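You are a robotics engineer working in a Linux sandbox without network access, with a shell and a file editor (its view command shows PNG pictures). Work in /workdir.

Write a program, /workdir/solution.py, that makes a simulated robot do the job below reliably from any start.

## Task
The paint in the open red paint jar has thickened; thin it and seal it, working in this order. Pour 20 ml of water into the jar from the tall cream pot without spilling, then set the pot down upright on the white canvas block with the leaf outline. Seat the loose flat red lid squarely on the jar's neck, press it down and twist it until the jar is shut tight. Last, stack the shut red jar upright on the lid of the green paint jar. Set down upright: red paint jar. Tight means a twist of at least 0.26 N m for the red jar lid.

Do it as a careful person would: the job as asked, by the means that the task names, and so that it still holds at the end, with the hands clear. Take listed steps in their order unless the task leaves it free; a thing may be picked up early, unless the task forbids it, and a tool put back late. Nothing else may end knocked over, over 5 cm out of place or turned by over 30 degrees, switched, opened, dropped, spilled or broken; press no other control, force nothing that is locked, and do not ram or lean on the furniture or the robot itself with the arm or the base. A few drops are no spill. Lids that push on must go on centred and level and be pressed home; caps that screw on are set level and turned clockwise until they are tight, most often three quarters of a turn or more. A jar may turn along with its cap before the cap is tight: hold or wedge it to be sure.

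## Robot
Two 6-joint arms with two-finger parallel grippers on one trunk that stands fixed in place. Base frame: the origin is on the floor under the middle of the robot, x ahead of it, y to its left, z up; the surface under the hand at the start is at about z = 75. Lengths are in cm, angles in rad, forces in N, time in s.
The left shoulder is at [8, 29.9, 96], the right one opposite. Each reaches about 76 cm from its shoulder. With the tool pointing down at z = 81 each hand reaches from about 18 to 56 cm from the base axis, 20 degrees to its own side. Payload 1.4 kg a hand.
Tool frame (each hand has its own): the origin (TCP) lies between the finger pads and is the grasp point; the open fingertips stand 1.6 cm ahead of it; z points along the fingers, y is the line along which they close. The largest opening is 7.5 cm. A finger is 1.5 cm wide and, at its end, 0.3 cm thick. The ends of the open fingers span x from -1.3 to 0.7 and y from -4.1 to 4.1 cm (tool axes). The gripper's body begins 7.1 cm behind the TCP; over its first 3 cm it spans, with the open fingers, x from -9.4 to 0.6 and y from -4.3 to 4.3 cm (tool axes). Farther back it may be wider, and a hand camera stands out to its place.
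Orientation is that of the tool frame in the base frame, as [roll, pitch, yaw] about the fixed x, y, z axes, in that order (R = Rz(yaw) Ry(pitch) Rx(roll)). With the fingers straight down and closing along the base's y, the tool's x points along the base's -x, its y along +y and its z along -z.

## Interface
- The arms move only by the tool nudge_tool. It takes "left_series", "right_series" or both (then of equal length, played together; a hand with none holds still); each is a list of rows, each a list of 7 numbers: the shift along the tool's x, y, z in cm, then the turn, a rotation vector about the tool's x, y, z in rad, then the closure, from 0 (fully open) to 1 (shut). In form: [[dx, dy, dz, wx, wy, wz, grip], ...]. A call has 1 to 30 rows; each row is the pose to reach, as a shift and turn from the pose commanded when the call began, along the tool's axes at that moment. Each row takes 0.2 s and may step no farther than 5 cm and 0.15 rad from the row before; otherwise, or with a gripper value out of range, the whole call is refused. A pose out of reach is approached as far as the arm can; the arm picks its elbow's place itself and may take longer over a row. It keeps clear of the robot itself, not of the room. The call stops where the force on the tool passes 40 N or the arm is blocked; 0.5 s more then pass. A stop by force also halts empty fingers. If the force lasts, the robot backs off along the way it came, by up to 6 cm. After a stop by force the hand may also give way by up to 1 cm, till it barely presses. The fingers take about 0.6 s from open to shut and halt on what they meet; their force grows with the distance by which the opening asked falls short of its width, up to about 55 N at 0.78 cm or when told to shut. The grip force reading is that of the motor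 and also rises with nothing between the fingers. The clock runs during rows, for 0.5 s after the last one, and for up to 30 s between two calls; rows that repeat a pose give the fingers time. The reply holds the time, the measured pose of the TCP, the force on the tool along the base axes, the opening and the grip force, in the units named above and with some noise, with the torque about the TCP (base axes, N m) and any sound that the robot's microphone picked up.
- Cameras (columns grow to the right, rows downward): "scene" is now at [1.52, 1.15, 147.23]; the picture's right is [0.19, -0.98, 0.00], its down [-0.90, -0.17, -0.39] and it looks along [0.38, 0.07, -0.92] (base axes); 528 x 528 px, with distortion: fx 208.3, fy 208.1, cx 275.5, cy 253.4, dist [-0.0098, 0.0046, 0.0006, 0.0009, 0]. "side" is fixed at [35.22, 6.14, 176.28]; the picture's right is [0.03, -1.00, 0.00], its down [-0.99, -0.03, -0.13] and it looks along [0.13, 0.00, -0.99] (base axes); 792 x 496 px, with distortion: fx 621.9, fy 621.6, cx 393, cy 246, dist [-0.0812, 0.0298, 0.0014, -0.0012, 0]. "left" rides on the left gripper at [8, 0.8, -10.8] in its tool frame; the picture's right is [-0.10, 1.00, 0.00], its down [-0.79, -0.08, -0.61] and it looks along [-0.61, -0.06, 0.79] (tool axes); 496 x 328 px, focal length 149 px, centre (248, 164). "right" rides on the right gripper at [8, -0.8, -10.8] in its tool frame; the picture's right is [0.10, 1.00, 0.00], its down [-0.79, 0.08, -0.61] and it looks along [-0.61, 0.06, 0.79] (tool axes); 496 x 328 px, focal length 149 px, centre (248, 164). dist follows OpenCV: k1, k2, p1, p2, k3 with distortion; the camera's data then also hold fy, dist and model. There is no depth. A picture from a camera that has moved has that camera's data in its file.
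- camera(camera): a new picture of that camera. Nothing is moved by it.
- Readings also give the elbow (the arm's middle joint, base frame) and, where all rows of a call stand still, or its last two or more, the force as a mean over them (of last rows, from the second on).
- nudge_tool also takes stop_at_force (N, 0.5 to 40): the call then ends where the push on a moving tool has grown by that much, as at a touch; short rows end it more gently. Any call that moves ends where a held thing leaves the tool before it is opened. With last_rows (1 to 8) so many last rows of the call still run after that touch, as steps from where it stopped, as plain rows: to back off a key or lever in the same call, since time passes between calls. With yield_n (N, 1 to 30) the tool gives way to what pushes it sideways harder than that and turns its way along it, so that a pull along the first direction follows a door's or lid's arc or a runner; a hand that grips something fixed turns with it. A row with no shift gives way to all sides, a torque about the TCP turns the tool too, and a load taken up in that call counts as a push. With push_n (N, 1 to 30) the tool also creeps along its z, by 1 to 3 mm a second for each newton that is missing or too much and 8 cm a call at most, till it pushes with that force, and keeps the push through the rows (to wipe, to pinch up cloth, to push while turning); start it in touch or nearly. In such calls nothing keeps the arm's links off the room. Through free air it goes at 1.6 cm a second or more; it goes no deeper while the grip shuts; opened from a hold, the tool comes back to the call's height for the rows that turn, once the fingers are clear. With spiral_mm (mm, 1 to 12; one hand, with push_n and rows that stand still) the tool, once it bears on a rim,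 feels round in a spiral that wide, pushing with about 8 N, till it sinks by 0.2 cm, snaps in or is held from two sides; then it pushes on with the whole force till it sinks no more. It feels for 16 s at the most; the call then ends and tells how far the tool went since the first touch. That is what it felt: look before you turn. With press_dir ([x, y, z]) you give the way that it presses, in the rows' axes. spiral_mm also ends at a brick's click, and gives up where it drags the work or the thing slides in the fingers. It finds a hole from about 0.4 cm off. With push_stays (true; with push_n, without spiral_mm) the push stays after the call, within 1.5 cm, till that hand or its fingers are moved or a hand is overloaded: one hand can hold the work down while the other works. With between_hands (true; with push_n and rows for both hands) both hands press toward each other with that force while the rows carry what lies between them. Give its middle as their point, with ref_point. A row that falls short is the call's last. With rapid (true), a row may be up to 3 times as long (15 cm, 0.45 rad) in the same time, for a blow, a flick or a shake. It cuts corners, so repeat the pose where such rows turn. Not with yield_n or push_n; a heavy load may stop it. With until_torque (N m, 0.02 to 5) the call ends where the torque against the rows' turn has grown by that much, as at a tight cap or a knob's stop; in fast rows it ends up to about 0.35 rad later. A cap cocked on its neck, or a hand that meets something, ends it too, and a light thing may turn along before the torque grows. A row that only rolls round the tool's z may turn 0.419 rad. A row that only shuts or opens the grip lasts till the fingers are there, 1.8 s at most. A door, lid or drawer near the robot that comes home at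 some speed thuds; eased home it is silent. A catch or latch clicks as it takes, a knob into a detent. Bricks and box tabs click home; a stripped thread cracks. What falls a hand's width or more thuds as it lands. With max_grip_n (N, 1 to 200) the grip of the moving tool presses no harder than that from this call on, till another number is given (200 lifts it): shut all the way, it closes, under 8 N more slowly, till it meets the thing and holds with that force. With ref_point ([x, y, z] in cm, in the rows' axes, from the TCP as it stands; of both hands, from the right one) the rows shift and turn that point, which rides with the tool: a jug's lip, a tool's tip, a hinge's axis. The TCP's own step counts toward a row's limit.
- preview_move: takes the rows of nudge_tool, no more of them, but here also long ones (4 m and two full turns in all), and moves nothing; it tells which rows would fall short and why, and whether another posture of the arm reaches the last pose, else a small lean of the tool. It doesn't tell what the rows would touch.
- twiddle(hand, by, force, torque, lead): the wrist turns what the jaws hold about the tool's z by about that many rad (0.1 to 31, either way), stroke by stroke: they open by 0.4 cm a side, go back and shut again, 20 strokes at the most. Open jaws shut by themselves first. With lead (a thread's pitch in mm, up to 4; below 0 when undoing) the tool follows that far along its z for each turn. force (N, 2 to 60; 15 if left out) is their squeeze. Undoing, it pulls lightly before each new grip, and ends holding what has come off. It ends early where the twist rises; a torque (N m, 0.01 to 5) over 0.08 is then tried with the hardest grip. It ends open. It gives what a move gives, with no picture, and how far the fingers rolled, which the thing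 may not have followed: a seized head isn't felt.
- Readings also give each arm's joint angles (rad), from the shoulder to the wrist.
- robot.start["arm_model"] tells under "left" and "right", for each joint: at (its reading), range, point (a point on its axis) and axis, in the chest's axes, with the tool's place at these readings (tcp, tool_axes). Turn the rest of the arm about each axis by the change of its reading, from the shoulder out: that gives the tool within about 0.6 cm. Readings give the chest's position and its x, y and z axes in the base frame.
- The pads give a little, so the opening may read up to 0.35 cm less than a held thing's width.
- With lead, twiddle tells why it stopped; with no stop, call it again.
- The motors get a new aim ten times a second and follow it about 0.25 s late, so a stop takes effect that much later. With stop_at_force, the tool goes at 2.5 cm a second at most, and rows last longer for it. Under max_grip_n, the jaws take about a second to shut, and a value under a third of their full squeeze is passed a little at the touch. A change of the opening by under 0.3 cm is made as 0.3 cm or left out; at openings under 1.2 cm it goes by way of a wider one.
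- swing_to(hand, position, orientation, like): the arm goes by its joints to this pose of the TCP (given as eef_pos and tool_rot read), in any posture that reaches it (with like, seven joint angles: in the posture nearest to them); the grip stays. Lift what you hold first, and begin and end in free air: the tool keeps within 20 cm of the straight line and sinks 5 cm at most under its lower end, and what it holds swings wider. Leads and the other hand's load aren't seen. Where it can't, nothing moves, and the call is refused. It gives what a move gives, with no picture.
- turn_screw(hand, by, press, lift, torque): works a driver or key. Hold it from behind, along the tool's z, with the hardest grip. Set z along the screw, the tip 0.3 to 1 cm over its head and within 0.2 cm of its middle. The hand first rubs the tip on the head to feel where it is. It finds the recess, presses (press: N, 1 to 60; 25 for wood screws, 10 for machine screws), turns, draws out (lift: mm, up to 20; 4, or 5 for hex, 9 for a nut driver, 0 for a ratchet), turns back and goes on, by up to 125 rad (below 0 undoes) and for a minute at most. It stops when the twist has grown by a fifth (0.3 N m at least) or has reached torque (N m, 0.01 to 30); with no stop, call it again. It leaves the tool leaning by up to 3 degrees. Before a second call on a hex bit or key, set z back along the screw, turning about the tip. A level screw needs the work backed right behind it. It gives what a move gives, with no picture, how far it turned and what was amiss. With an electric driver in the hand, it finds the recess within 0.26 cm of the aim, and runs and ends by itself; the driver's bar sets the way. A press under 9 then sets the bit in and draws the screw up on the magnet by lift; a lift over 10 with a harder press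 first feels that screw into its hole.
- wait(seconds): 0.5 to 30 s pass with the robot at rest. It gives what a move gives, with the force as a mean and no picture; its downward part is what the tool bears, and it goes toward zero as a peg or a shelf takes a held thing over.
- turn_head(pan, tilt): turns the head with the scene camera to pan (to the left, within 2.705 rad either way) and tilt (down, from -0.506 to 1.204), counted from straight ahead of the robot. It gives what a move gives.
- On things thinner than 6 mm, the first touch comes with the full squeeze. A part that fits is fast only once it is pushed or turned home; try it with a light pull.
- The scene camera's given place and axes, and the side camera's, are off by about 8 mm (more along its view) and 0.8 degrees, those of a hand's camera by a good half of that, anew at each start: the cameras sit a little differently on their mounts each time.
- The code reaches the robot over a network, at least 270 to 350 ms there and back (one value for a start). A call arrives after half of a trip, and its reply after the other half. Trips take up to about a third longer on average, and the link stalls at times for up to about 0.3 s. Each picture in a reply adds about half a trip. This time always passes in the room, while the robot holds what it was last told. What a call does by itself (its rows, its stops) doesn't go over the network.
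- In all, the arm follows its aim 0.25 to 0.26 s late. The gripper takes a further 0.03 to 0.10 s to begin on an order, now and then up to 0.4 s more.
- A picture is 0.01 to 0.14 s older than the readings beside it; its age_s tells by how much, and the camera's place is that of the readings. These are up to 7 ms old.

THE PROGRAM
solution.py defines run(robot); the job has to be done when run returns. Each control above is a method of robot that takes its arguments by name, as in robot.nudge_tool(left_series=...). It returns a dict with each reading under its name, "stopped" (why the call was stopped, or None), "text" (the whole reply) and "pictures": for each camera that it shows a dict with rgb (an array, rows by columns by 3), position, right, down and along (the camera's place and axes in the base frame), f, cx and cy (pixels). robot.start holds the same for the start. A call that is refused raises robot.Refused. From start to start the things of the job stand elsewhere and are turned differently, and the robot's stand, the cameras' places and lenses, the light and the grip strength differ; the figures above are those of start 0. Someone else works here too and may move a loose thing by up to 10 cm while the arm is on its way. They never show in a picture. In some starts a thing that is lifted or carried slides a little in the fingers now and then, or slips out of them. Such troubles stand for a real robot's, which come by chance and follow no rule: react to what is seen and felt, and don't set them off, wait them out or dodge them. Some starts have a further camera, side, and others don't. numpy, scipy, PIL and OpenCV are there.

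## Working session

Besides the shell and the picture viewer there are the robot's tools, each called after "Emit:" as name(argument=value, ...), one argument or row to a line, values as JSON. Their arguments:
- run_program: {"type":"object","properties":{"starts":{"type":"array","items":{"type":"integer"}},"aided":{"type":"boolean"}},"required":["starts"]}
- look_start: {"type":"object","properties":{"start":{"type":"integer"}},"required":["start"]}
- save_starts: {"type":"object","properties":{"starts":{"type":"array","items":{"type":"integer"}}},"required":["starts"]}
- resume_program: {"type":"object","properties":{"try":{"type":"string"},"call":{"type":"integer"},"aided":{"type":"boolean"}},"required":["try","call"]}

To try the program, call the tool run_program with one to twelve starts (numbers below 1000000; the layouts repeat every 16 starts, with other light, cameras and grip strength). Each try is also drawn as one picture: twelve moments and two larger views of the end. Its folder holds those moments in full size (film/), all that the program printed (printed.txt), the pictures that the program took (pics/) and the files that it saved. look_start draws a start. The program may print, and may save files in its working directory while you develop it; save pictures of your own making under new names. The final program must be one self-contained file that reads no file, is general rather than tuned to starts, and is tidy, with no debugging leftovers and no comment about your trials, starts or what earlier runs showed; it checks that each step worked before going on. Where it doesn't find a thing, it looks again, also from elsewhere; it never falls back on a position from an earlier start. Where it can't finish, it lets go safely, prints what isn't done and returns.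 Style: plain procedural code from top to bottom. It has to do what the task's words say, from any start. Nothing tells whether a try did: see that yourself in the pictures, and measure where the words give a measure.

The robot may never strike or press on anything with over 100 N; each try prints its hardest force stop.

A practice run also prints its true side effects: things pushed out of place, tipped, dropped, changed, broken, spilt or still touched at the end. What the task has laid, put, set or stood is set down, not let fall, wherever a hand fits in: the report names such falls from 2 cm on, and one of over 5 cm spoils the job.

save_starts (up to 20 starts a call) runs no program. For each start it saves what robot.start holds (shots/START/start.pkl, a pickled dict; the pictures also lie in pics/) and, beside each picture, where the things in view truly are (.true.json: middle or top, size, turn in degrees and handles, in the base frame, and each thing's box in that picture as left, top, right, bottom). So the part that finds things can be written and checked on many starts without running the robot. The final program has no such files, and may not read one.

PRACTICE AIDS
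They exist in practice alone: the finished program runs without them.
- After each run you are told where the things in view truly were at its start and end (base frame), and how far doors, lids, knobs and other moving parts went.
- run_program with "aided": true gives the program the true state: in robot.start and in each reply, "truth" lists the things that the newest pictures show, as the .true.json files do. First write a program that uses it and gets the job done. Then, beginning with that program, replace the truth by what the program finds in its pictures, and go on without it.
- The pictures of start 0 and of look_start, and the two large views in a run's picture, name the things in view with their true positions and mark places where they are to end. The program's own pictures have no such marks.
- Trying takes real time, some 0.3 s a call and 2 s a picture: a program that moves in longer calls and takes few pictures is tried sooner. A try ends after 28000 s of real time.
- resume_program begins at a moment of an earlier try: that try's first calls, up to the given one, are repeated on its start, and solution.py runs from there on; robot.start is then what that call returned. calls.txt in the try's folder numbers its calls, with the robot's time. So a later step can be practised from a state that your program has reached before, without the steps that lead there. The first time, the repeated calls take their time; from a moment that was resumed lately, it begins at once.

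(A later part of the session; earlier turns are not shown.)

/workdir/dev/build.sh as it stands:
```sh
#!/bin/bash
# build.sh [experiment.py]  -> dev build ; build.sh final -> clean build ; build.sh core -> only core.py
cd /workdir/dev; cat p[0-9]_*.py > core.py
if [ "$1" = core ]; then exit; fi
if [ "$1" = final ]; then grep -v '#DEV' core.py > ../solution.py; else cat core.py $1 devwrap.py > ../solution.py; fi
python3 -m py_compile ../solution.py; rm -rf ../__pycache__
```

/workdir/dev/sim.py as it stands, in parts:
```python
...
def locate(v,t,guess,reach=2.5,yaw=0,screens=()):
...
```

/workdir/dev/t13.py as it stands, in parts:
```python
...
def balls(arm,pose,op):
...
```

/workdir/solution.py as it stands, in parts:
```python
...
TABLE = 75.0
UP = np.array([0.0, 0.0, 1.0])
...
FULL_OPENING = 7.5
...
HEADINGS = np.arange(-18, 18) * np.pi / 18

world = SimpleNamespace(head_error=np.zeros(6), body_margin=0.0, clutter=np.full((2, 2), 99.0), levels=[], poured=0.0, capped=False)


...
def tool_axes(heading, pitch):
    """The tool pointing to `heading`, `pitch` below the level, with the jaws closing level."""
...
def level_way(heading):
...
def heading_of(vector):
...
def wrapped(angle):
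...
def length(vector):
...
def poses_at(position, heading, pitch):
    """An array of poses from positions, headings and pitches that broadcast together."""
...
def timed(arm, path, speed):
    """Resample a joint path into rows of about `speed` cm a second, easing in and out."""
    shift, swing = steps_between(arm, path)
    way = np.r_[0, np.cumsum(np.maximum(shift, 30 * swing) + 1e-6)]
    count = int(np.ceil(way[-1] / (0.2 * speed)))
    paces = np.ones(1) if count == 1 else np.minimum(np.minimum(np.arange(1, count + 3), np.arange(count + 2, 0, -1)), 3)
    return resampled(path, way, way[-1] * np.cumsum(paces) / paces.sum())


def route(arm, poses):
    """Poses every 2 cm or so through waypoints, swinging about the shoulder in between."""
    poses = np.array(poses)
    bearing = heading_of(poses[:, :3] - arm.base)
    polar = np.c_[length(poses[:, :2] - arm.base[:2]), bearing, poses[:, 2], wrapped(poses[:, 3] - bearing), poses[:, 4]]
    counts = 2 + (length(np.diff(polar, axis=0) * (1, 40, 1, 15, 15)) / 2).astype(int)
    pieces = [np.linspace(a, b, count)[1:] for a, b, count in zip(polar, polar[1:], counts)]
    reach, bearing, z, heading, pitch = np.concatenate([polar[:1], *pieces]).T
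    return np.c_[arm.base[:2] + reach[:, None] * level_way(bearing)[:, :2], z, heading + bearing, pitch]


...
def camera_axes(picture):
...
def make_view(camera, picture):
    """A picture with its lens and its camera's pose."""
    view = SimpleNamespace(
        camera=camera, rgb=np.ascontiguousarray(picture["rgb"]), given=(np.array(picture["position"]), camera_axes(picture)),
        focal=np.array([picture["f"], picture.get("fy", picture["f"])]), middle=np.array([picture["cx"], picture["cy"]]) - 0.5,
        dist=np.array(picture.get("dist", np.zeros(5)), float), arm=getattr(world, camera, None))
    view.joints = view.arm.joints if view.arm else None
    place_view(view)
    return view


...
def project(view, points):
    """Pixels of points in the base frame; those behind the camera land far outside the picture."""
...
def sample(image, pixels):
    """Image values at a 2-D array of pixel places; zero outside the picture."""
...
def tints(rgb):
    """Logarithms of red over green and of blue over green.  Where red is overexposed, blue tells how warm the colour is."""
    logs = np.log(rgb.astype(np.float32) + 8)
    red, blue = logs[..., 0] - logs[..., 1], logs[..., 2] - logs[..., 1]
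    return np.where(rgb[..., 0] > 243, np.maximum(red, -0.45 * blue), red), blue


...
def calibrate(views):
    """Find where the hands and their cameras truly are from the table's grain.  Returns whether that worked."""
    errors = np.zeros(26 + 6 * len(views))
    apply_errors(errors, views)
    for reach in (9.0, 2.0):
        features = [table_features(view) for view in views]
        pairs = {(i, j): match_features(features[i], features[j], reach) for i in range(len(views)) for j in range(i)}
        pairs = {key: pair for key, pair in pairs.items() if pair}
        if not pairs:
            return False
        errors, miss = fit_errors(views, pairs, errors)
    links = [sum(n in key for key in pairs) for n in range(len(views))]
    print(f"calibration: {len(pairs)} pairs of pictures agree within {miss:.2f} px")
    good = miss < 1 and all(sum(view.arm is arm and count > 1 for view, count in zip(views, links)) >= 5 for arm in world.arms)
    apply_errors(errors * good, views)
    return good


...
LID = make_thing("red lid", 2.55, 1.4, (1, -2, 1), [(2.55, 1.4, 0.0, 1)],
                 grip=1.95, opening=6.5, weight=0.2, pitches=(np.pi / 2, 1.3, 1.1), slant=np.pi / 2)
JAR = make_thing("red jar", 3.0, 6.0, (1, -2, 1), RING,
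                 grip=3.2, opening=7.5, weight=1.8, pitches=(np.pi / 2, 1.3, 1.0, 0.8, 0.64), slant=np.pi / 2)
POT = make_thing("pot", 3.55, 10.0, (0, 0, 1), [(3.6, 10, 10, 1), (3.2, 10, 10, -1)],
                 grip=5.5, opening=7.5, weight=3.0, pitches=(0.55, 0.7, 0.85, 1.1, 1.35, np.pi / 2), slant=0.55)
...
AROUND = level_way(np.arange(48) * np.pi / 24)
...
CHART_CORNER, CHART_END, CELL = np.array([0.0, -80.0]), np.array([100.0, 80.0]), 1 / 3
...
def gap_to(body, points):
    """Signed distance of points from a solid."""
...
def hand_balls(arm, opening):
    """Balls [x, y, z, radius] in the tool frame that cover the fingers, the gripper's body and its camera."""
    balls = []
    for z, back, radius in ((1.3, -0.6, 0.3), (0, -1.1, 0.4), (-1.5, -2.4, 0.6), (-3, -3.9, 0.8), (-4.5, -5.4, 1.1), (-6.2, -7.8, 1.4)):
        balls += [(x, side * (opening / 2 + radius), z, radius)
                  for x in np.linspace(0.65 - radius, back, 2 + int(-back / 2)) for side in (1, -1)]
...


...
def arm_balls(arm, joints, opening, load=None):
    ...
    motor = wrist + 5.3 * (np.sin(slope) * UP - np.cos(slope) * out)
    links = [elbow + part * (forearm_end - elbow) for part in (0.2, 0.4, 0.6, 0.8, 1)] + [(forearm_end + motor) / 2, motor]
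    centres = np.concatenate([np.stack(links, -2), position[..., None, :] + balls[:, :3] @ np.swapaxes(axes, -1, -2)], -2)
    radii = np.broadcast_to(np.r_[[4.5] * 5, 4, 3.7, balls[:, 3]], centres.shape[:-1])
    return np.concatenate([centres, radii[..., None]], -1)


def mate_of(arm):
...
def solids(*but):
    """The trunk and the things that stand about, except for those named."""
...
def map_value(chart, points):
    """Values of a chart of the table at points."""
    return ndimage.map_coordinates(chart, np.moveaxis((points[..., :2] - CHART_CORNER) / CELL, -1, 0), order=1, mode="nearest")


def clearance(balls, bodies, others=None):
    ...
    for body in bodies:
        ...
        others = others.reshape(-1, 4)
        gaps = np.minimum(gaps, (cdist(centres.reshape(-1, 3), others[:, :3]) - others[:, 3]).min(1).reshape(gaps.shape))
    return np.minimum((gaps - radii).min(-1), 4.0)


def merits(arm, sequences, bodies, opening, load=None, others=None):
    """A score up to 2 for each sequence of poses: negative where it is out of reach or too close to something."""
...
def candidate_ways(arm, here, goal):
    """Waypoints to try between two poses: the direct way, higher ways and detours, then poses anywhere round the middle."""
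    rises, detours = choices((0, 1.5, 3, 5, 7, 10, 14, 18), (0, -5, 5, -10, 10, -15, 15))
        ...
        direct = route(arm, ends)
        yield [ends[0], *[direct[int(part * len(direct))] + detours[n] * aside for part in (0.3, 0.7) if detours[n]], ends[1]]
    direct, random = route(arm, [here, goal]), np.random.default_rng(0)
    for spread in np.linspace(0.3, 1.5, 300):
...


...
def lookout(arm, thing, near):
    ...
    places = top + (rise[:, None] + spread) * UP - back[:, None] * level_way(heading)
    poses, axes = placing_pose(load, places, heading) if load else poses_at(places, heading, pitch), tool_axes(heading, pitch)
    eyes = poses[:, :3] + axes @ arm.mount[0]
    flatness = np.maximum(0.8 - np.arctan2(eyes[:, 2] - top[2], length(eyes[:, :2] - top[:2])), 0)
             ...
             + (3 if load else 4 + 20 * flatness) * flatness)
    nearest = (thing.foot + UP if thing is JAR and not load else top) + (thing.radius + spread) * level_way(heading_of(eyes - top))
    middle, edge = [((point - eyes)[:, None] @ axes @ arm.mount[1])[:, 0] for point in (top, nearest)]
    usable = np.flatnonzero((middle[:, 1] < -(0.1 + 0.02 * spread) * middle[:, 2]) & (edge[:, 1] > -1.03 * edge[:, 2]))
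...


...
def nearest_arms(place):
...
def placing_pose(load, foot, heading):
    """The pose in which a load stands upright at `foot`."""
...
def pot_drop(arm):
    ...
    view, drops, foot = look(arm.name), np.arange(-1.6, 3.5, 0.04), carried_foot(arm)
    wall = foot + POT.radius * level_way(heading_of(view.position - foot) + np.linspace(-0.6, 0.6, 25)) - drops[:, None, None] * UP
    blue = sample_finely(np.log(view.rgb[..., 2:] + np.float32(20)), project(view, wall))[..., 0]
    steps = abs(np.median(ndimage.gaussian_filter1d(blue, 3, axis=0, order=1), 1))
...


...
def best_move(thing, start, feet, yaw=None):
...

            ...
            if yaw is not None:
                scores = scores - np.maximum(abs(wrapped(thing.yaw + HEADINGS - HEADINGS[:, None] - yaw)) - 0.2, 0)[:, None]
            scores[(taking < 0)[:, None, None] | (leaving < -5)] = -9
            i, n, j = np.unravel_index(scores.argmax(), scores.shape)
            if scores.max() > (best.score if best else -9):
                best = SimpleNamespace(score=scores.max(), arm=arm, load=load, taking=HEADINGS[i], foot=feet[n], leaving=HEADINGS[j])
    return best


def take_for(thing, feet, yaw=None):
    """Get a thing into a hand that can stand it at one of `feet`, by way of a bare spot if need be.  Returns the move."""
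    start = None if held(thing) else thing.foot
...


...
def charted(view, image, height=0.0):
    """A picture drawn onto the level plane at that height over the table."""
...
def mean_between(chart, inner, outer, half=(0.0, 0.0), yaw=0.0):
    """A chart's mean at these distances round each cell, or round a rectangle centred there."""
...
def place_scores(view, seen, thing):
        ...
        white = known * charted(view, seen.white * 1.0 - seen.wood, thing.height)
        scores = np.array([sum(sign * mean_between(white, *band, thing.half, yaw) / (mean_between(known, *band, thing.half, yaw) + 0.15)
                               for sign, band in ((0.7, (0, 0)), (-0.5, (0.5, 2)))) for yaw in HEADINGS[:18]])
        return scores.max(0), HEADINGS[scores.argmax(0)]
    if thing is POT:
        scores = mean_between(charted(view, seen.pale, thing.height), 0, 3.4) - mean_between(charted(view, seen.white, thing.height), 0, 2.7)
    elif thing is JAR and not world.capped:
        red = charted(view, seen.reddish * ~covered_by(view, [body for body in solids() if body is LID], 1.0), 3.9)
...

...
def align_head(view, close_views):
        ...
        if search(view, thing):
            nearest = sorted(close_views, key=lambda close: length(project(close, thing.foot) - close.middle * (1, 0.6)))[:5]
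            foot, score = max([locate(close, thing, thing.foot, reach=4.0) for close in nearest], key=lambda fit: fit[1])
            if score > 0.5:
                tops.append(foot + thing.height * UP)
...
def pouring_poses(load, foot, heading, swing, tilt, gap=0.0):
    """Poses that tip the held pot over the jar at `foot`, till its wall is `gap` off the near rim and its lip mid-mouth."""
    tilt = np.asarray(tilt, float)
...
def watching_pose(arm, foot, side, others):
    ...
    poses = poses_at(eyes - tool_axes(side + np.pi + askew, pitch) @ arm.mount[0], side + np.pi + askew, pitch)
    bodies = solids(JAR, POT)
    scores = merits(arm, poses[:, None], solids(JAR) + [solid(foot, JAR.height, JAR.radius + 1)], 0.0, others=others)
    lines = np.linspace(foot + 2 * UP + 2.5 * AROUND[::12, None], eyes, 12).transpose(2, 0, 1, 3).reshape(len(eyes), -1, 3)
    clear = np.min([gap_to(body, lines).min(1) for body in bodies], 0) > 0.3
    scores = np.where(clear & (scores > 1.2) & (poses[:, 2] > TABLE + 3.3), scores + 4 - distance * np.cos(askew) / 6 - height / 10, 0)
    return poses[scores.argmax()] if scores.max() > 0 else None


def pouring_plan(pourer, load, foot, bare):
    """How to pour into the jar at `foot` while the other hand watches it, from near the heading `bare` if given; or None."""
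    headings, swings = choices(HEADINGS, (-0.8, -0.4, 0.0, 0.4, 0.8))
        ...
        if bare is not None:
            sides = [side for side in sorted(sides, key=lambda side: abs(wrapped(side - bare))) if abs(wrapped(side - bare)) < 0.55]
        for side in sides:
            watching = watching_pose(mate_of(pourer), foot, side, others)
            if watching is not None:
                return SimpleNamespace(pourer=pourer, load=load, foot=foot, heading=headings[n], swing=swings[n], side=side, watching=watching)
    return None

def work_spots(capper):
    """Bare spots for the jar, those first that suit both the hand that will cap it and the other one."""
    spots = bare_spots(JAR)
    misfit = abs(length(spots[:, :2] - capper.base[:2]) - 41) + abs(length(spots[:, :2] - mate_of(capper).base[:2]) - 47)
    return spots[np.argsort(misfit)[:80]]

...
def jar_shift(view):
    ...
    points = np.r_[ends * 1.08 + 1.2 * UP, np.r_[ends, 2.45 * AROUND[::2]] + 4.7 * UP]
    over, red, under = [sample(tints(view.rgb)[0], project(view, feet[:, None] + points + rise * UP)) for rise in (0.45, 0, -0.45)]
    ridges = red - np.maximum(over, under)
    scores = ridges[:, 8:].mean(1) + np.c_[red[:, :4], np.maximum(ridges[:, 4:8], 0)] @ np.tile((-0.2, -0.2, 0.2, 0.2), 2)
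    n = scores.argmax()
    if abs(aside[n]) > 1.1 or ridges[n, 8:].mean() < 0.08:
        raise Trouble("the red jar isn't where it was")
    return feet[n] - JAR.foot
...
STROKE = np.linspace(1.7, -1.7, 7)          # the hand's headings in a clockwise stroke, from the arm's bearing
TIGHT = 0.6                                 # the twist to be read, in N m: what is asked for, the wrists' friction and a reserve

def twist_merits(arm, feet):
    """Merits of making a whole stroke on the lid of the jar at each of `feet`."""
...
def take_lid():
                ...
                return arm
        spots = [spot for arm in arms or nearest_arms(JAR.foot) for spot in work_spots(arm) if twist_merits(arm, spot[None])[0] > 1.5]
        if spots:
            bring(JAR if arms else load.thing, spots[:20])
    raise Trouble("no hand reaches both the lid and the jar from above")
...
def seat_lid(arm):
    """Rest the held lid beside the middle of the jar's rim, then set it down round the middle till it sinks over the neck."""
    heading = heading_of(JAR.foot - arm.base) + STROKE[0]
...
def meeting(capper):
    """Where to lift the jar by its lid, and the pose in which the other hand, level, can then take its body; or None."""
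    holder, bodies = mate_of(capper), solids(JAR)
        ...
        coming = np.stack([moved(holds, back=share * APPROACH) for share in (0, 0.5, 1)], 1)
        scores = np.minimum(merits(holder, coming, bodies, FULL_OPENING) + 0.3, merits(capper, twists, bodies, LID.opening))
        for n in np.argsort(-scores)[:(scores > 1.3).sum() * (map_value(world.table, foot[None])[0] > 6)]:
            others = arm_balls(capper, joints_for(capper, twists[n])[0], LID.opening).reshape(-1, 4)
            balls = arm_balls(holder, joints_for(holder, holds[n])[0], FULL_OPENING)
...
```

```bash
cd /workdir/dev && mkdir -p bak && cp p[0-9]_*.py bak/ && cat > fmt1.py <<'E'
import glob
def rep(a,b):
    hits=[f for f in glob.glob('p[0-9]_*.py') if a in open(f).read()]; assert len(hits)==1,(a,hits)
    s=open(hits[0]).read(); assert s.count(a)==1,a; open(hits[0],'w').write(s.replace(a,b))
rep('clutter=np.full((2, 2), 99.0), levels=[]','clutter=np.full((2, 2), 99.0),\n                        levels=[]')
rep('''    paces = np.ones(1) if count == 1 else np.minimum(np.minimum(np.arange(1, count + 3), np.arange(count + 2, 0, -1)), 3)
''','''    ramp = np.minimum(np.arange(1, count + 3 if count > 1 else 2), 3)
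    paces = np.minimum(ramp, ramp[::-1])
''')
rep('''    polar = np.c_[length(poses[:, :2] - arm.base[:2]), bearing, poses[:, 2], wrapped(poses[:, 3] - bearing), poses[:, 4]]
''','''    polar = np.c_[length(poses[:, :2] - arm.base[:2]), bearing, poses[:, 2],
                  wrapped(poses[:, 3] - bearing), poses[:, 4]]
''')
rep('''        camera=camera, rgb=np.ascontiguousarray(picture["rgb"]), given=(np.array(picture["position"]), camera_axes(picture)),
        focal=np.array([picture["f"], picture.get("fy", picture["f"])]), middle=np.array([picture["cx"], picture["cy"]]) - 0.5,
        dist=np.array(picture.get("dist", np.zeros(5)), float), arm=getattr(world, camera, None))
''','''        rgb=np.ascontiguousarray(picture["rgb"]), arm=getattr(world, camera, None),
        given=(np.array(picture["position"]), camera_axes(picture)),
        focal=np.array([picture["f"], picture.get("fy", picture["f"])]),
        middle=np.array([picture["cx"], picture["cy"]]) - 0.5,
        dist=np.array(picture.get("dist", np.zeros(5)), float))
''')
rep('''"""Logarithms of red over green and of blue over green.  Where red is overexposed, blue tells how warm the colour is."""''','''"""Logarithms of red over green and of blue over green.  Where red is overexposed, it is guessed from blue."""''')
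rep('''    links = [sum(n in key for key in pairs) for n in range(len(views))]
''','''    linked = [view for n, view in enumerate(views) if sum(n in key for key in pairs) > 1]
''')
rep('''all(sum(view.arm is arm and count > 1 for view, count in zip(views, links)) >= 5 for arm in world.arms)''','''all(sum(view.arm is arm for view in linked) >= 5 for arm in world.arms)''')
rep('''(-1.5, -2.4, 0.6), (-3, -3.9, 0.8), (-4.5''','''(-1.5, -2.4, 0.6), (-3, -3.9, 0.8),
                            (-4.5''')
rep('''    links = [elbow + part * (forearm_end - elbow) for part in (0.2, 0.4, 0.6, 0.8, 1)] + [(forearm_end + motor) / 2, motor]
    centres = np.concatenate([np.stack(links, -2), position[..., None, :] + balls[:, :3] @ np.swapaxes(axes, -1, -2)], -2)
''','''    links = np.stack([*np.linspace(elbow, forearm_end, 6)[1:], (forearm_end + motor) / 2, motor], -2)
    centres = np.concatenate([links, position[..., None, :] + balls[:, :3] @ np.swapaxes(axes, -1, -2)], -2)
''')
rep('''    return ndimage.map_coordinates(chart, np.moveaxis((points[..., :2] - CHART_CORNER) / CELL, -1, 0), order=1, mode="nearest")
''','''    cells = np.moveaxis((points[..., :2] - CHART_CORNER) / CELL, -1, 0)
    return ndimage.map_coordinates(chart, cells, order=1, mode="nearest")
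''')
rep('''        gaps = np.minimum(gaps, (cdist(centres.reshape(-1, 3), others[:, :3]) - others[:, 3]).min(1).reshape(gaps.shape))
''','''        apart = cdist(centres.reshape(-1, 3), others[:, :3]) - others[:, 3]
        gaps = np.minimum(gaps, apart.min(1).reshape(gaps.shape))
''')
rep('''"""Waypoints to try between two poses: the direct way, higher ways and detours, then poses anywhere round the middle."""''','''"""Waypoints to try between two poses: the direct way, higher ways and detours, then scattered poses."""''')
rep('''        yield [ends[0], *[direct[int(part * len(direct))] + detours[n] * aside for part in (0.3, 0.7) if detours[n]], ends[1]]
''','''        vias = [direct[int(part * len(direct))] + detours[n] * aside for part in (0.3, 0.7) if detours[n]]
        yield [ends[0], *vias, ends[1]]
''')
rep('''    poses, axes = placing_pose(load, places, heading) if load else poses_at(places, heading, pitch), tool_axes(heading, pitch)
''','''    poses = placing_pose(load, places, heading) if load else poses_at(places, heading, pitch)
    axes = tool_axes(heading, pitch)
''')
rep('''    nearest = (thing.foot + UP if thing is JAR and not load else top) + (thing.radius + spread) * level_way(heading_of(eyes - top))
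''','''    lowest = thing.foot + UP if thing is JAR and not load else top
    nearest = lowest + (thing.radius + spread) * level_way(heading_of(eyes - top))
''')
rep('''    wall = foot + POT.radius * level_way(heading_of(view.position - foot) + np.linspace(-0.6, 0.6, 25)) - drops[:, None, None] * UP
''','''    ways = level_way(heading_of(view.position - foot) + np.linspace(-0.6, 0.6, 25))
    wall = foot + POT.radius * ways - drops[:, None, None] * UP
''')
rep('''                scores = scores - np.maximum(abs(wrapped(thing.yaw + HEADINGS - HEADINGS[:, None] - yaw)) - 0.2, 0)[:, None]
''','''                askew = abs(wrapped(thing.yaw + HEADINGS - HEADINGS[:, None] - yaw))
                scores = scores - np.maximum(askew - 0.2, 0)[:, None]
''')
rep('''arm=arm, load=load, taking=HEADINGS[i], foot=feet[n], leaving=HEADINGS[j])''','''arm=arm, load=load,
                                       taking=HEADINGS[i], foot=feet[n], leaving=HEADINGS[j])''')
rep('''"""Get a thing into a hand that can stand it at one of `feet`, by way of a bare spot if need be.  Returns the move."""''','''"""Get a thing into a hand that can stand it at one of `feet`, if need be via a bare spot.  Returns the move."""''')
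rep('''        scores = np.array([sum(sign * mean_between(white, *band, thing.half, yaw) / (mean_between(known, *band, thing.half, yaw) + 0.15)
''','''        scores = np.array([sum(sign * mean_between(white, *band, thing.half, yaw)
                               / (mean_between(known, *band, thing.half, yaw) + 0.15)
''')
rep('''        scores = mean_between(charted(view, seen.pale, thing.height), 0, 3.4) - mean_between(charted(view, seen.white, thing.height), 0, 2.7)
''','''        scores = (mean_between(charted(view, seen.pale, thing.height), 0, 3.4)
                  - mean_between(charted(view, seen.white, thing.height), 0, 2.7))
''')
rep('''            nearest = sorted(close_views, key=lambda close: length(project(close, thing.foot) - close.middle * (1, 0.6)))[:5]
            foot, score = max([locate(close, thing, thing.foot, reach=4.0) for close in nearest], key=lambda fit: fit[1])
''','''            off_middle = [length(project(close, thing.foot) - close.middle * (1, 0.6)) for close in close_views]
            fits = [locate(close_views[n], thing, thing.foot, reach=4.0) for n in np.argsort(off_middle)[:5]]
            foot, score = max(fits, key=lambda fit: fit[1])
''')
rep('''"""Poses that tip the held pot over the jar at `foot`, till its wall is `gap` off the near rim and its lip mid-mouth."""''','''"""Poses that tip the pot over the jar at `foot`, till its wall is `gap` off the near rim and its lip mid-mouth."""''')
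rep('''    lines = np.linspace(foot + 2 * UP + 2.5 * AROUND[::12, None], eyes, 12).transpose(2, 0, 1, 3).reshape(len(eyes), -1, 3)
    clear = np.min([gap_to(body, lines).min(1) for body in bodies], 0) > 0.3
    scores = np.where(clear & (scores > 1.2) & (poses[:, 2] > TABLE + 3.3), scores + 4 - distance * np.cos(askew) / 6 - height / 10, 0)
''','''    lines = np.linspace(foot + 2 * UP + 2.5 * AROUND[::12, None], eyes, 12)
    clear = np.min([gap_to(body, lines) for body in solids(JAR, POT)], (0, 1, 2)) > 0.3
    usable = clear & (scores > 1.2) & (poses[:, 2] > TABLE + 3.3)
    scores = usable * (scores + 4 - distance * np.cos(askew) / 6 - height / 10)
''')
rep('''    bodies = solids(JAR, POT)
    scores = merits(arm, poses[:, None], solids(JAR)''','''    scores = merits(arm, poses[:, None], solids(JAR)''')
rep('''"""How to pour into the jar at `foot` while the other hand watches it, from near the heading `bare` if given; or None."""''','''"""How to pour into the jar at `foot` while the other hand watches, from near heading `bare` if given; or None."""''')
rep('''            sides = [side for side in sorted(sides, key=lambda side: abs(wrapped(side - bare))) if abs(wrapped(side - bare)) < 0.55]
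''','''            askew = abs(wrapped(sides - bare))
            sides = sides[np.argsort(askew)][:(askew < 0.55).sum()]
''')
rep('''foot=foot, heading=headings[n], swing=swings[n], side=side, watching=watching)''','''foot=foot, heading=headings[n], swing=swings[n],
                                       side=side, watching=watching)''')
rep('''    misfit = abs(length(spots[:, :2] - capper.base[:2]) - 41) + abs(length(spots[:, :2] - mate_of(capper).base[:2]) - 47)
''','''    misfit = (abs(length(spots[:, :2] - capper.base[:2]) - 41)
              + abs(length(spots[:, :2] - mate_of(capper).base[:2]) - 47))
''')
rep('''    over, red, under = [sample(tints(view.rgb)[0], project(view, feet[:, None] + points + rise * UP)) for rise in (0.45, 0, -0.45)]
    ridges = red - np.maximum(over, under)
    scores = ridges[:, 8:].mean(1) + np.c_[red[:, :4], np.maximum(ridges[:, 4:8], 0)] @ np.tile((-0.2, -0.2, 0.2, 0.2), 2)
''','''    over, red, under = [sample(tints(view.rgb)[0], project(view, feet[:, None] + points + rise * UP))
                        for rise in (0.45, 0, -0.45)]
    ridges = red - np.maximum(over, under)
    outer_and_inner = np.c_[red[:, :4], np.maximum(ridges[:, 4:8], 0)]
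    scores = ridges[:, 8:].mean(1) + outer_and_inner @ np.tile((-0.2, -0.2, 0.2, 0.2), 2)
''')
rep('''# the twist to be read, in N m: what is asked for, the wrists' friction and a reserve''','''# N m to be read: the twist asked for, the wrists' friction and a reserve''')
rep('''        spots = [spot for arm in arms or nearest_arms(JAR.foot) for spot in work_spots(arm) if twist_merits(arm, spot[None])[0] > 1.5]
''','''        spots = [spot for arm in arms or nearest_arms(JAR.foot) for spot in work_spots(arm)
                 if twist_merits(arm, spot[None])[0] > 1.5]
''')
rep('''"""Rest the held lid beside the middle of the jar's rim, then set it down round the middle till it sinks over the neck."""''','''"""Rest the lid off-centre on the jar's rim, then set it down round the middle till it sinks over the neck."""''')
rep('''"""Where to lift the jar by its lid, and the pose in which the other hand, level, can then take its body; or None."""''','''"""Where to lift the jar by its lid, and a level pose in which the other hand can then take its body; or None."""''')
rep('''        scores = np.minimum(merits(holder, coming, bodies, FULL_OPENING) + 0.3, merits(capper, twists, bodies, LID.opening))
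''','''        scores = np.minimum(merits(holder, coming, bodies, FULL_OPENING) + 0.3,
                            merits(capper, twists, bodies, LID.opening))
''')
E
python3 fmt1.py && ./build.sh final && awk 'length>120 {print FNR": "$0}' ../solution.py; grep -n "view.camera\|\.camera\b" ../solution.py; grep -ln "v\.camera" t*.py | head -3; python3 sim.py a | cut -c1-150
```

```text
310:def make_view(camera, picture):
333:    return make_view(camera, world.robot.camera(camera=camera)["pictures"][camera])
t10.py
t12.py
t16.py
0:0 5s grips 6 gap -0.3 done 
1:0 6s grips 5 gap -0.3 done 
2:0 2s grips 6 gap -0.3 done 
3:0 2s grips 6 gap -0.3 done 
4:0 2s grips 6 gap -0.3 done 
5:0 2s grips 6 gap -0.3 done 
6:0 1s grips 5 gap -0.3 done 
7:0 4s grips 6 gap -0.3 done 
8:0 1s grips 5 gap -0.3 done 
9:0 1s grips 6 gap -0.3 done 
10:0 3s grips 6 gap -0.3 done 
11:0 2s grips 6 gap -0.3 done 
12:0 2s grips 5 gap -0.3 done 
13:0 1s grips 5 gap -0.3 done 
14:0 2s grips 6 gap -0.3 done 
15:0 3s grips 6 gap -0.3 done 
```

Emit:
run_program(
  starts=[608,609,610,611,612,613,614,615,616,617,618,619],
)

```text
start 608: the program ran to its end; ended at 705 s after 344 calls; force stops 0; side effects: none; picture: runs/061_start608/film.png
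truly, at the start (base frame, cm): brush pot middle [50.1, 9.2, 80.0], turned -2.0 degrees; red paint jar middle [53.0, 31.9, 78.0], turned -171.0 degrees; leaf canvas block middle [42.8, -15.1, 75.8], turned 84.0 degrees; green paint jar middle [63.0, 11.8, 78.0], turned -45.0 degrees; red jar lid middle [42.0, 19.8, 75.7], turned -180.0 degrees; juice cup middle [73.6, -16.0, 79.9], turned 180.0 degrees; green jar lid middle [63.0, 11.8, 80.6], turned -45.0 degrees; water bottle middle [83.2, -25.6, 89.4], turned 158.0 degrees
truly, at the end (base frame, cm): brush pot middle [43.3, -15.1, 81.6], turned -31.0 degrees; red paint jar middle [63.6, 11.8, 84.3], turned -144.0 degrees; leaf canvas block middle [42.8, -15.1, 75.8], turned 84.0 degrees; green paint jar middle [63.0, 11.8, 78.0], turned -45.0 degrees
calibration: 91 pairs of pictures agree within 0.57 px
poured 19 ml
the lid is tight: 0.90 N m read
done

start 609: the program ran to its end; ended at 578 s after 299 calls; force stops 0; side effects: none; picture: runs/061_start609/film.png
truly, at the start (base frame, cm): brush pot middle [30.3, -20.0, 80.0], turned -130.0 degrees; red paint jar middle [41.3, -1.4, 78.0], turned 88.0 degrees; leaf canvas block middle [18.9, -45.2, 75.8], turned -121.0 degrees; green paint jar middle [37.4, -27.5, 78.0], turned -90.0 degrees; green jar lid middle [37.4, -27.5, 80.6], turned -90.0 degrees; yellow jar lid middle [43.6, -35.4, 80.6], turned -81.0 degrees; yellow paint jar middle [43.6, -35.4, 78.0], turned -81.0 degrees; juice cup middle [37.2, -59.9, 79.9], turned 135.0 degrees; red jar lid middle [28.2, -7.0, 75.7], turned 135.0 degrees; water bottle middle [37.2, -73.4, 89.4], turned 113.0 degrees
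truly, at the end (base frame, cm): brush pot middle [18.3, -48.3, 81.6], turned 103.0 degrees; red paint jar middle [37.4, -27.6, 84.3], turned -180.0 degrees; leaf canvas block middle [18.9, -45.2, 75.8], turned -122.0 degrees; green paint jar middle [37.4, -27.5, 78.0], turned -90.0 degrees; red jar lid middle [37.4, -27.6, 87.0], turned 64.0 degrees; green jar lid middle [37.4, -27.5, 80.6], turned -90.0 degrees; juice cup middle [37.2, -59.9, 79.9], turned 135.0 degrees; yellow jar lid middle [43.6, -35.4, 80.6], turned -81.0 degrees; yellow paint jar middle [43.6, -35.4, 78.0], turned -81.0 degrees; green bottle cap middle [37.2, -73.4, 103.3], turned 113.0 degrees; water bottle middle [37.2, -73.4, 89.4], turned 113.0 degrees
truly, parts that move: bottle side tripod leg turns from 0 (shut) to 72 (open) degrees: -0 at the start, -0 to -0 on the way, -0 at the end; camera swivel turns from -90 (shut) to 90 (open) degrees: -0 at the start, -0 to -0 on the way, -0 at the end; camera head turns from -30 (shut) to 30 (open) degrees: -0 at the start, -0 to -0 on the way, -0 at the end; front tripod leg turns from 0 (shut) to 72 (open) degrees: -0 at the start, -0 to -0 on the way, -0 at the end
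calibration: 88 pairs of pictures agree within 0.56 px
poured 21 ml
the lid is tight: 0.79 N m read
done

start 610: the program ran to its end; ended at 611 s after 302 calls; force stops 0; side effects: none; picture: runs/061_start610/film.png
truly, at the start (base frame, cm): brush pot middle [43.5, -4.1, 80.0], turned 79.0 degrees; red paint jar middle [46.0, 14.7, 78.0], turned -15.0 degrees; leaf canvas block middle [39.4, -16.4, 75.8], turned -179.0 degrees; green paint jar middle [61.8, -3.0, 78.0], turned -45.0 degrees; red jar lid middle [40.8, 5.0, 75.7], turned 180.0 degrees; framed basket painting middle [60.6, -74.3, 101.9], turned 144.0 degrees; green jar lid middle [61.8, -3.0, 80.6], turned -45.0 degrees
truly, at the end (base frame, cm): brush pot middle [39.2, -16.8, 81.6], turned 109.0 degrees; red paint jar middle [61.6, -3.3, 84.3], turned -171.0 degrees; leaf canvas block middle [39.4, -16.4, 75.8], turned -179.0 degrees; green paint jar middle [61.8, -3.0, 78.0], turned -45.0 degrees; sponge middle [53.0, 52.0, 76.6]
calibration: 91 pairs of pictures agree within 0.49 px
poured 21 ml
the lid is tight: 0.66 N m read
done

start 611: the program ran to its end; ended at 648 s after 319 calls; force stops 0; side effects: none; picture: runs/061_start611/film.png
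truly, at the start (base frame, cm): brush pot middle [40.4, 2.7, 80.0], turned -126.0 degrees; red paint jar middle [38.9, 24.0, 78.0], turned 12.0 degrees; leaf canvas block middle [40.0, -16.9, 75.8], turned -168.0 degrees; green paint jar middle [59.6, 7.0, 78.0], turned -45.0 degrees; red jar lid middle [38.6, 15.0, 75.7], turned -180.0 degrees; juice cup middle [63.6, -16.0, 79.9], turned 180.0 degrees; water bottle middle [73.2, -25.6, 89.4], turned 158.0 degrees; green bottle cap middle [73.2, -25.6, 103.3], turned 158.0 degrees; bottle side tripod leg middle [72.2, -43.8, 76.3], turned to -0.0 degrees (shut 0.0, open 72.0); camera swivel middle [75.1, -47.0, 92.4], turned to -0.0 degrees (shut -90.0, open 90.0); stick camera middle [75.1, -47.1, 83.7], turned 158.0 degrees; camera head middle [75.1, -47.0, 94.7], turned to -0.0 degrees (shut -30.0, open 30.0); green jar lid middle [59.6, 7.0, 80.6], turned -45.0 degrees; back tripod leg middle [74.1, -51.2, 76.3], turned to -0.0 degrees (shut 0.0, open 72.0); table easel middle [64.8, -64.3, 95.8], turned 144.0 degrees; framed basket painting middle [60.7, -64.2, 101.9], turned 144.0 degrees
truly, at the end (base frame, cm): brush pot middle [39.8, -17.3, 81.6], turned -114.0 degrees; red paint jar middle [60.0, 6.6, 84.3], turned -156.0 degrees; leaf canvas block middle [40.0, -16.9, 75.8], turned -168.0 degrees; green paint jar middle [59.6, 7.0, 78.0], turned -45.0 degrees; sponge middle [53.0, 62.0, 76.6]; framed basket painting middle [60.7, -64.2, 101.9], turned 144.0 degrees
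truly, parts that move: bottle side tripod leg turns from 0 (shut) to 72 (open) degrees: -0 at the start, -0 to -0 on the way, -0 at the end; camera swivel turns from -90 (shut) to 90 (open) degrees: -0 at the start, -0 to -0 on the way, -0 at the end; camera head turns from -30 (shut) to 30 (open) degrees: -0 at the start, -0 to -0 on the way, -0 at the end; back tripod leg turns from 0 (shut) to 72 (open) degrees: -0 at the start, -0 to -0 on the way, -0 at the end
calibration: 89 pairs of pictures agree within 0.47 px
poured 19 ml
the lid is tight: 0.82 N m read
done

start 612: the program ran to its end; ended at 728 s after 352 calls; force stops 0; side effects: none; picture: runs/061_start612/film.png
truly, at the start (base frame, cm): brush pot middle [50.0, -11.3, 80.0], turned 180.0 degrees; red paint jar middle [50.8, -2.9, 78.0], turned -106.0 degrees; leaf canvas block middle [52.6, -31.5, 75.8], turned 122.0 degrees; green paint jar middle [63.0, -5.3, 78.0], turned -45.0 degrees; red jar lid middle [42.0, 2.7, 75.7], turned 180.0 degrees; green jar lid middle [63.0, -5.3, 80.6], turned -45.0 degrees
truly, at the end (base frame, cm): brush pot middle [52.5, -31.3, 81.6], turned 159.0 degrees; red paint jar middle [62.5, -5.7, 84.3], turned -133.0 degrees; leaf canvas block middle [52.6, -31.5, 75.8], turned 122.0 degrees; green paint jar middle [63.0, -5.3, 78.0], turned -45.0 degrees
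truly, parts that move: bottle side tripod leg turns from 0 (shut) to 72 (open) degrees: -0 at the start, -0 to -0 on the way, -0 at the end; camera head turns from -30 (shut) to 30 (open) degrees: -0 at the start, -0 to -0 on the way, -0 at the end; camera swivel turns from -90 (shut) to 90 (open) degrees: -0 at the start, -0 to -0 on the way, -0 at the end; back tripod leg turns from 0 (shut) to 72 (open) degrees: -0 at the start, -0 to -0 on the way, -0 at the end
calibration: 91 pairs of pictures agree within 0.51 px
poured 20 ml
the lid is tight: 0.71 N m read
done

start 613: the program ran to its end; ended at 620 s after 311 calls; force stops 0; side effects: none; picture: runs/061_start613/film.png
truly, at the start (base frame, cm): brush pot middle [43.2, -9.7, 80.0], turned 160.0 degrees; red paint jar middle [46.5, 13.8, 78.0], turned -78.0 degrees; leaf canvas block middle [49.4, -25.4, 75.8], turned -2.0 degrees; green paint jar middle [67.8, -3.0, 78.0], turned -45.0 degrees; red jar lid middle [46.8, 5.0, 75.7], turned -180.0 degrees
truly, at the end (base frame, cm): brush pot middle [49.3, -25.4, 81.6], turned 138.0 degrees; red paint jar middle [67.6, -3.2, 84.3], turned -65.0 degrees; leaf canvas block middle [49.4, -25.4, 75.8], turned -1.0 degrees; green paint jar middle [67.8, -3.0, 78.0], turned -45.0 degrees; sponge middle [58.0, 52.0, 76.6]
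truly, parts that move: bottle side tripod leg turns from 0 (shut) to 72 (open) degrees: -0 at the start, -0 to -0 on the way, -0 at the end; camera swivel turns from -90 (shut) to 90 (open) degrees: -0 at the start, -0 to -0 on the way, -0 at the end; camera head turns from -30 (shut) to 30 (open) degrees: -0 at the start, -0 to -0 on the way, -0 at the end
calibration: 91 pairs of pictures agree within 0.53 px
poured 20 ml
the lid is tight: 0.89 N m read
done

start 614: the program ran to its end; ended at 587 s after 290 calls; force stops 0; side effects: none; picture: runs/061_start614/film.png
truly, at the start (base frame, cm): brush pot middle [41.8, 7.5, 80.0], turned -167.0 degrees; red paint jar middle [49.6, 34.4, 78.0], turned 130.0 degrees; leaf canvas block middle [46.1, -13.1, 75.8], turned 37.0 degrees; green paint jar middle [58.0, 12.2, 78.0], turned -45.0 degrees; red jar lid middle [37.0, 20.2, 75.7], turned -180.0 degrees; juice cup middle [68.6, -21.0, 79.9], turned 180.0 degrees; water bottle middle [78.2, -30.6, 89.4], turned 158.0 degrees; green jar lid middle [58.0, 12.2, 80.6], turned -45.0 degrees; green bottle cap middle [78.2, -30.6, 103.3], turned 158.0 degrees; bottle side tripod leg middle [77.2, -48.8, 76.3], turned to -0.0 degrees (shut 0.0, open 72.0)
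truly, at the end (base frame, cm): brush pot middle [46.4, -12.8, 81.6], turned 173.0 degrees; red paint jar middle [58.1, 11.9, 84.3], turned -82.0 degrees; leaf canvas block middle [46.1, -13.1, 75.8], turned 37.0 degrees; green paint jar middle [58.0, 12.2, 78.0], turned -45.0 degrees; sponge middle [58.0, 57.0, 76.6]
truly, parts that move: bottle side tripod leg turns from 0 (shut) to 72 (open) degrees: -0 at the start, -0 to -0 on the way, -0 at the end; ink pad lid turns from 0 (shut) to 175 (open) degrees: 175 at the start, 175 to 175 on the way, 175 at the end
calibration: 91 pairs of pictures agree within 0.50 px
poured 20 ml
the lid is tight: 0.68 N m read
done

start 615: the program ran to its end; ended at 682 s after 342 calls; force stops 0; side effects: none; picture: runs/061_start615/film.png
truly, at the start (base frame, cm): brush pot middle [47.6, -19.7, 80.0], turned 22.0 degrees; red paint jar middle [43.5, 7.5, 78.0], turned 51.0 degrees; leaf canvas block middle [37.4, -36.8, 75.8], turned -58.0 degrees; green paint jar middle [58.0, -10.7, 78.0], turned -45.0 degrees; red jar lid middle [37.0, -2.7, 75.7], turned 180.0 degrees; green jar lid middle [58.0, -10.7, 80.6], turned -45.0 degrees
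truly, at the end (base frame, cm): brush pot middle [38.0, -37.1, 81.6], turned -80.0 degrees; red paint jar middle [58.3, -10.6, 84.3], turned 119.0 degrees; leaf canvas block middle [37.4, -36.8, 75.8], turned -58.0 degrees; green paint jar middle [58.0, -10.7, 78.0], turned -45.0 degrees; sponge middle [58.0, 57.0, 76.6]
truly, parts that move: bottle side tripod leg turns from 0 (shut) to 72 (open) degrees: -0 at the start, -0 to -0 on the way, -0 at the end; camera swivel turns from -90 (shut) to 90 (open) degrees: -0 at the start, -0 to -0 on the way, -0 at the end; camera head turns from -30 (shut) to 30 (open) degrees: -0 at the start, -0 to -0 on the way, -0 at the end
calibration: 91 pairs of pictures agree within 0.53 px
poured 19 ml
the lid is tight: 0.80 N m read
the red jar slipped from the right hand
done

start 616: the program ran to its end; ended at 614 s after 322 calls; force stops 0; side effects: none; picture: runs/061_start616/film.png
truly, at the start (base frame, cm): brush pot middle [31.6, -4.1, 80.0], turned -95.0 degrees; red paint jar middle [41.2, 10.4, 78.0], turned 176.0 degrees; leaf canvas block middle [41.0, -23.9, 75.8], turned -162.0 degrees; green paint jar middle [54.2, 7.0, 78.0], turned -45.0 degrees; red jar lid middle [33.2, 15.0, 75.7], turned 180.0 degrees; green jar lid middle [54.2, 7.0, 80.6], turned -45.0 degrees; yellow jar lid middle [64.2, 5.8, 80.6], turned -36.0 degrees
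truly, at the end (base frame, cm): brush pot middle [40.9, -24.2, 81.6], turned -95.0 degrees; red paint jar middle [54.5, 6.8, 84.3], turned 58.0 degrees; leaf canvas block middle [41.0, -23.9, 75.8], turned -162.0 degrees; green paint jar middle [54.2, 7.0, 78.0], turned -45.0 degrees
calibration: 82 pairs of pictures agree within 0.53 px
poured 23 ml
the level shows 23 ml instead of 20 ml
the lid is tight: 0.78 N m read
done

start 617: the program ran to its end; ended at 675 s after 338 calls; force stops 0; side effects: none; picture: runs/061_start617/film.png
truly, at the start (base frame, cm): brush pot middle [33.3, -2.4, 80.0], turned 160.0 degrees; red paint jar middle [51.6, 23.0, 78.0], turned -49.0 degrees; leaf canvas block middle [37.5, -29.0, 75.8], turned -156.0 degrees; green paint jar middle [54.3, 2.0, 78.0], turned -45.0 degrees; red jar lid middle [33.3, 10.0, 75.7], turned 180.0 degrees; green jar lid middle [54.3, 2.0, 80.6], turned -45.0 degrees; yellow jar lid middle [64.3, 0.8, 80.6], turned -36.0 degrees; yellow paint jar middle [64.3, 0.8, 78.0], turned -36.0 degrees
truly, at the end (base frame, cm): brush pot middle [38.0, -28.6, 81.6], turned 122.0 degrees; red paint jar middle [54.3, 1.7, 84.3], turned 150.0 degrees; leaf canvas block middle [37.5, -29.0, 75.8], turned -156.0 degrees; green paint jar middle [54.3, 2.0, 78.0], turned -45.0 degrees
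truly, parts that move: bottle side tripod leg turns from 0 (shut) to 72 (open) degrees: -0 at the start, -0 to -0 on the way, -0 at the end
calibration: 91 pairs of pictures agree within 0.53 px
poured 21 ml
the lid is tight: 0.84 N m read
the red jar slipped from the left hand
done

start 618: the program ran to its end; ended at 683 s after 337 calls; force stops 0; side effects: none; picture: runs/061_start618/film.png
truly, at the start (base frame, cm): brush pot middle [40.4, -3.0, 80.0], turned 59.0 degrees; red paint jar middle [43.6, 17.9, 78.0], turned 1.0 degrees; leaf canvas block middle [37.9, -21.8, 75.8], turned -123.0 degrees; green paint jar middle [61.1, 2.0, 78.0], turned -45.0 degrees; red jar lid middle [40.1, 10.0, 75.7], turned 180.0 degrees; framed basket painting middle [60.6, -69.3, 101.9], turned 144.0 degrees; green jar lid middle [61.1, 2.0, 80.6], turned -45.0 degrees
truly, at the end (base frame, cm): brush pot middle [37.8, -21.7, 81.6], turned 3.0 degrees; red paint jar middle [61.0, 1.9, 84.3], turned 134.0 degrees; leaf canvas block middle [37.9, -21.8, 75.8], turned -123.0 degrees; green paint jar middle [61.1, 2.0, 78.0], turned -45.0 degrees; sponge middle [53.0, 57.0, 76.6]
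truly, parts that move: bottle side tripod leg turns from 0 (shut) to 72 (open) degrees: -0 at the start, -0 to -0 on the way, -0 at the end
calibration: 91 pairs of pictures agree within 0.58 px
poured 21 ml
the lid is tight: 0.92 N m read
done

start 619: the program ran to its end; ended at 730 s after 359 calls; force stops 0; side effects: none; picture: runs/061_start619/film.png
truly, at the start (base frame, cm): brush pot middle [41.6, 1.4, 80.0], turned -5.0 degrees; red paint jar middle [45.4, 32.7, 78.0], turned -100.0 degrees; leaf canvas block middle [40.0, -12.0, 75.8], turned -172.0 degrees; green paint jar middle [58.0, 19.4, 78.0], turned -45.0 degrees; red jar lid middle [37.0, 27.4, 75.7], turned -180.0 degrees; juice cup middle [68.6, -21.0, 79.9], turned 180.0 degrees; green jar lid middle [58.0, 19.4, 80.6], turned -45.0 degrees; water bottle middle [78.2, -30.6, 89.4], turned 158.0 degrees; green bottle cap middle [78.2, -30.6, 103.3], turned 158.0 degrees; bottle side tripod leg middle [77.2, -48.8, 76.3], turned to -0.0 degrees (shut 0.0, open 72.0); yellow jar lid middle [68.0, 18.2, 80.6], turned -36.0 degrees
truly, at the end (base frame, cm): brush pot middle [41.7, -11.0, 81.6], turned -87.0 degrees; red paint jar middle [58.1, 19.5, 84.3], turned 156.0 degrees; leaf canvas block middle [40.0, -12.0, 75.8], turned -172.0 degrees; green paint jar middle [58.0, 19.4, 78.0], turned -45.0 degrees; sponge middle [58.0, 57.0, 76.6]
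truly, parts that move: bottle side tripod leg turns from 0 (shut) to 72 (open) degrees: -0 at the start, -0 to -0 on the way, -0 at the end; ink pad lid turns from 0 (shut) to 175 (open) degrees: 175 at the start, 175 to 175 on the way, 175 at the end
calibration: 90 pairs of pictures agree within 0.50 px
poured 19 ml
the lid is tight: 0.74 N m read
the red jar slipped from the left hand
done
```

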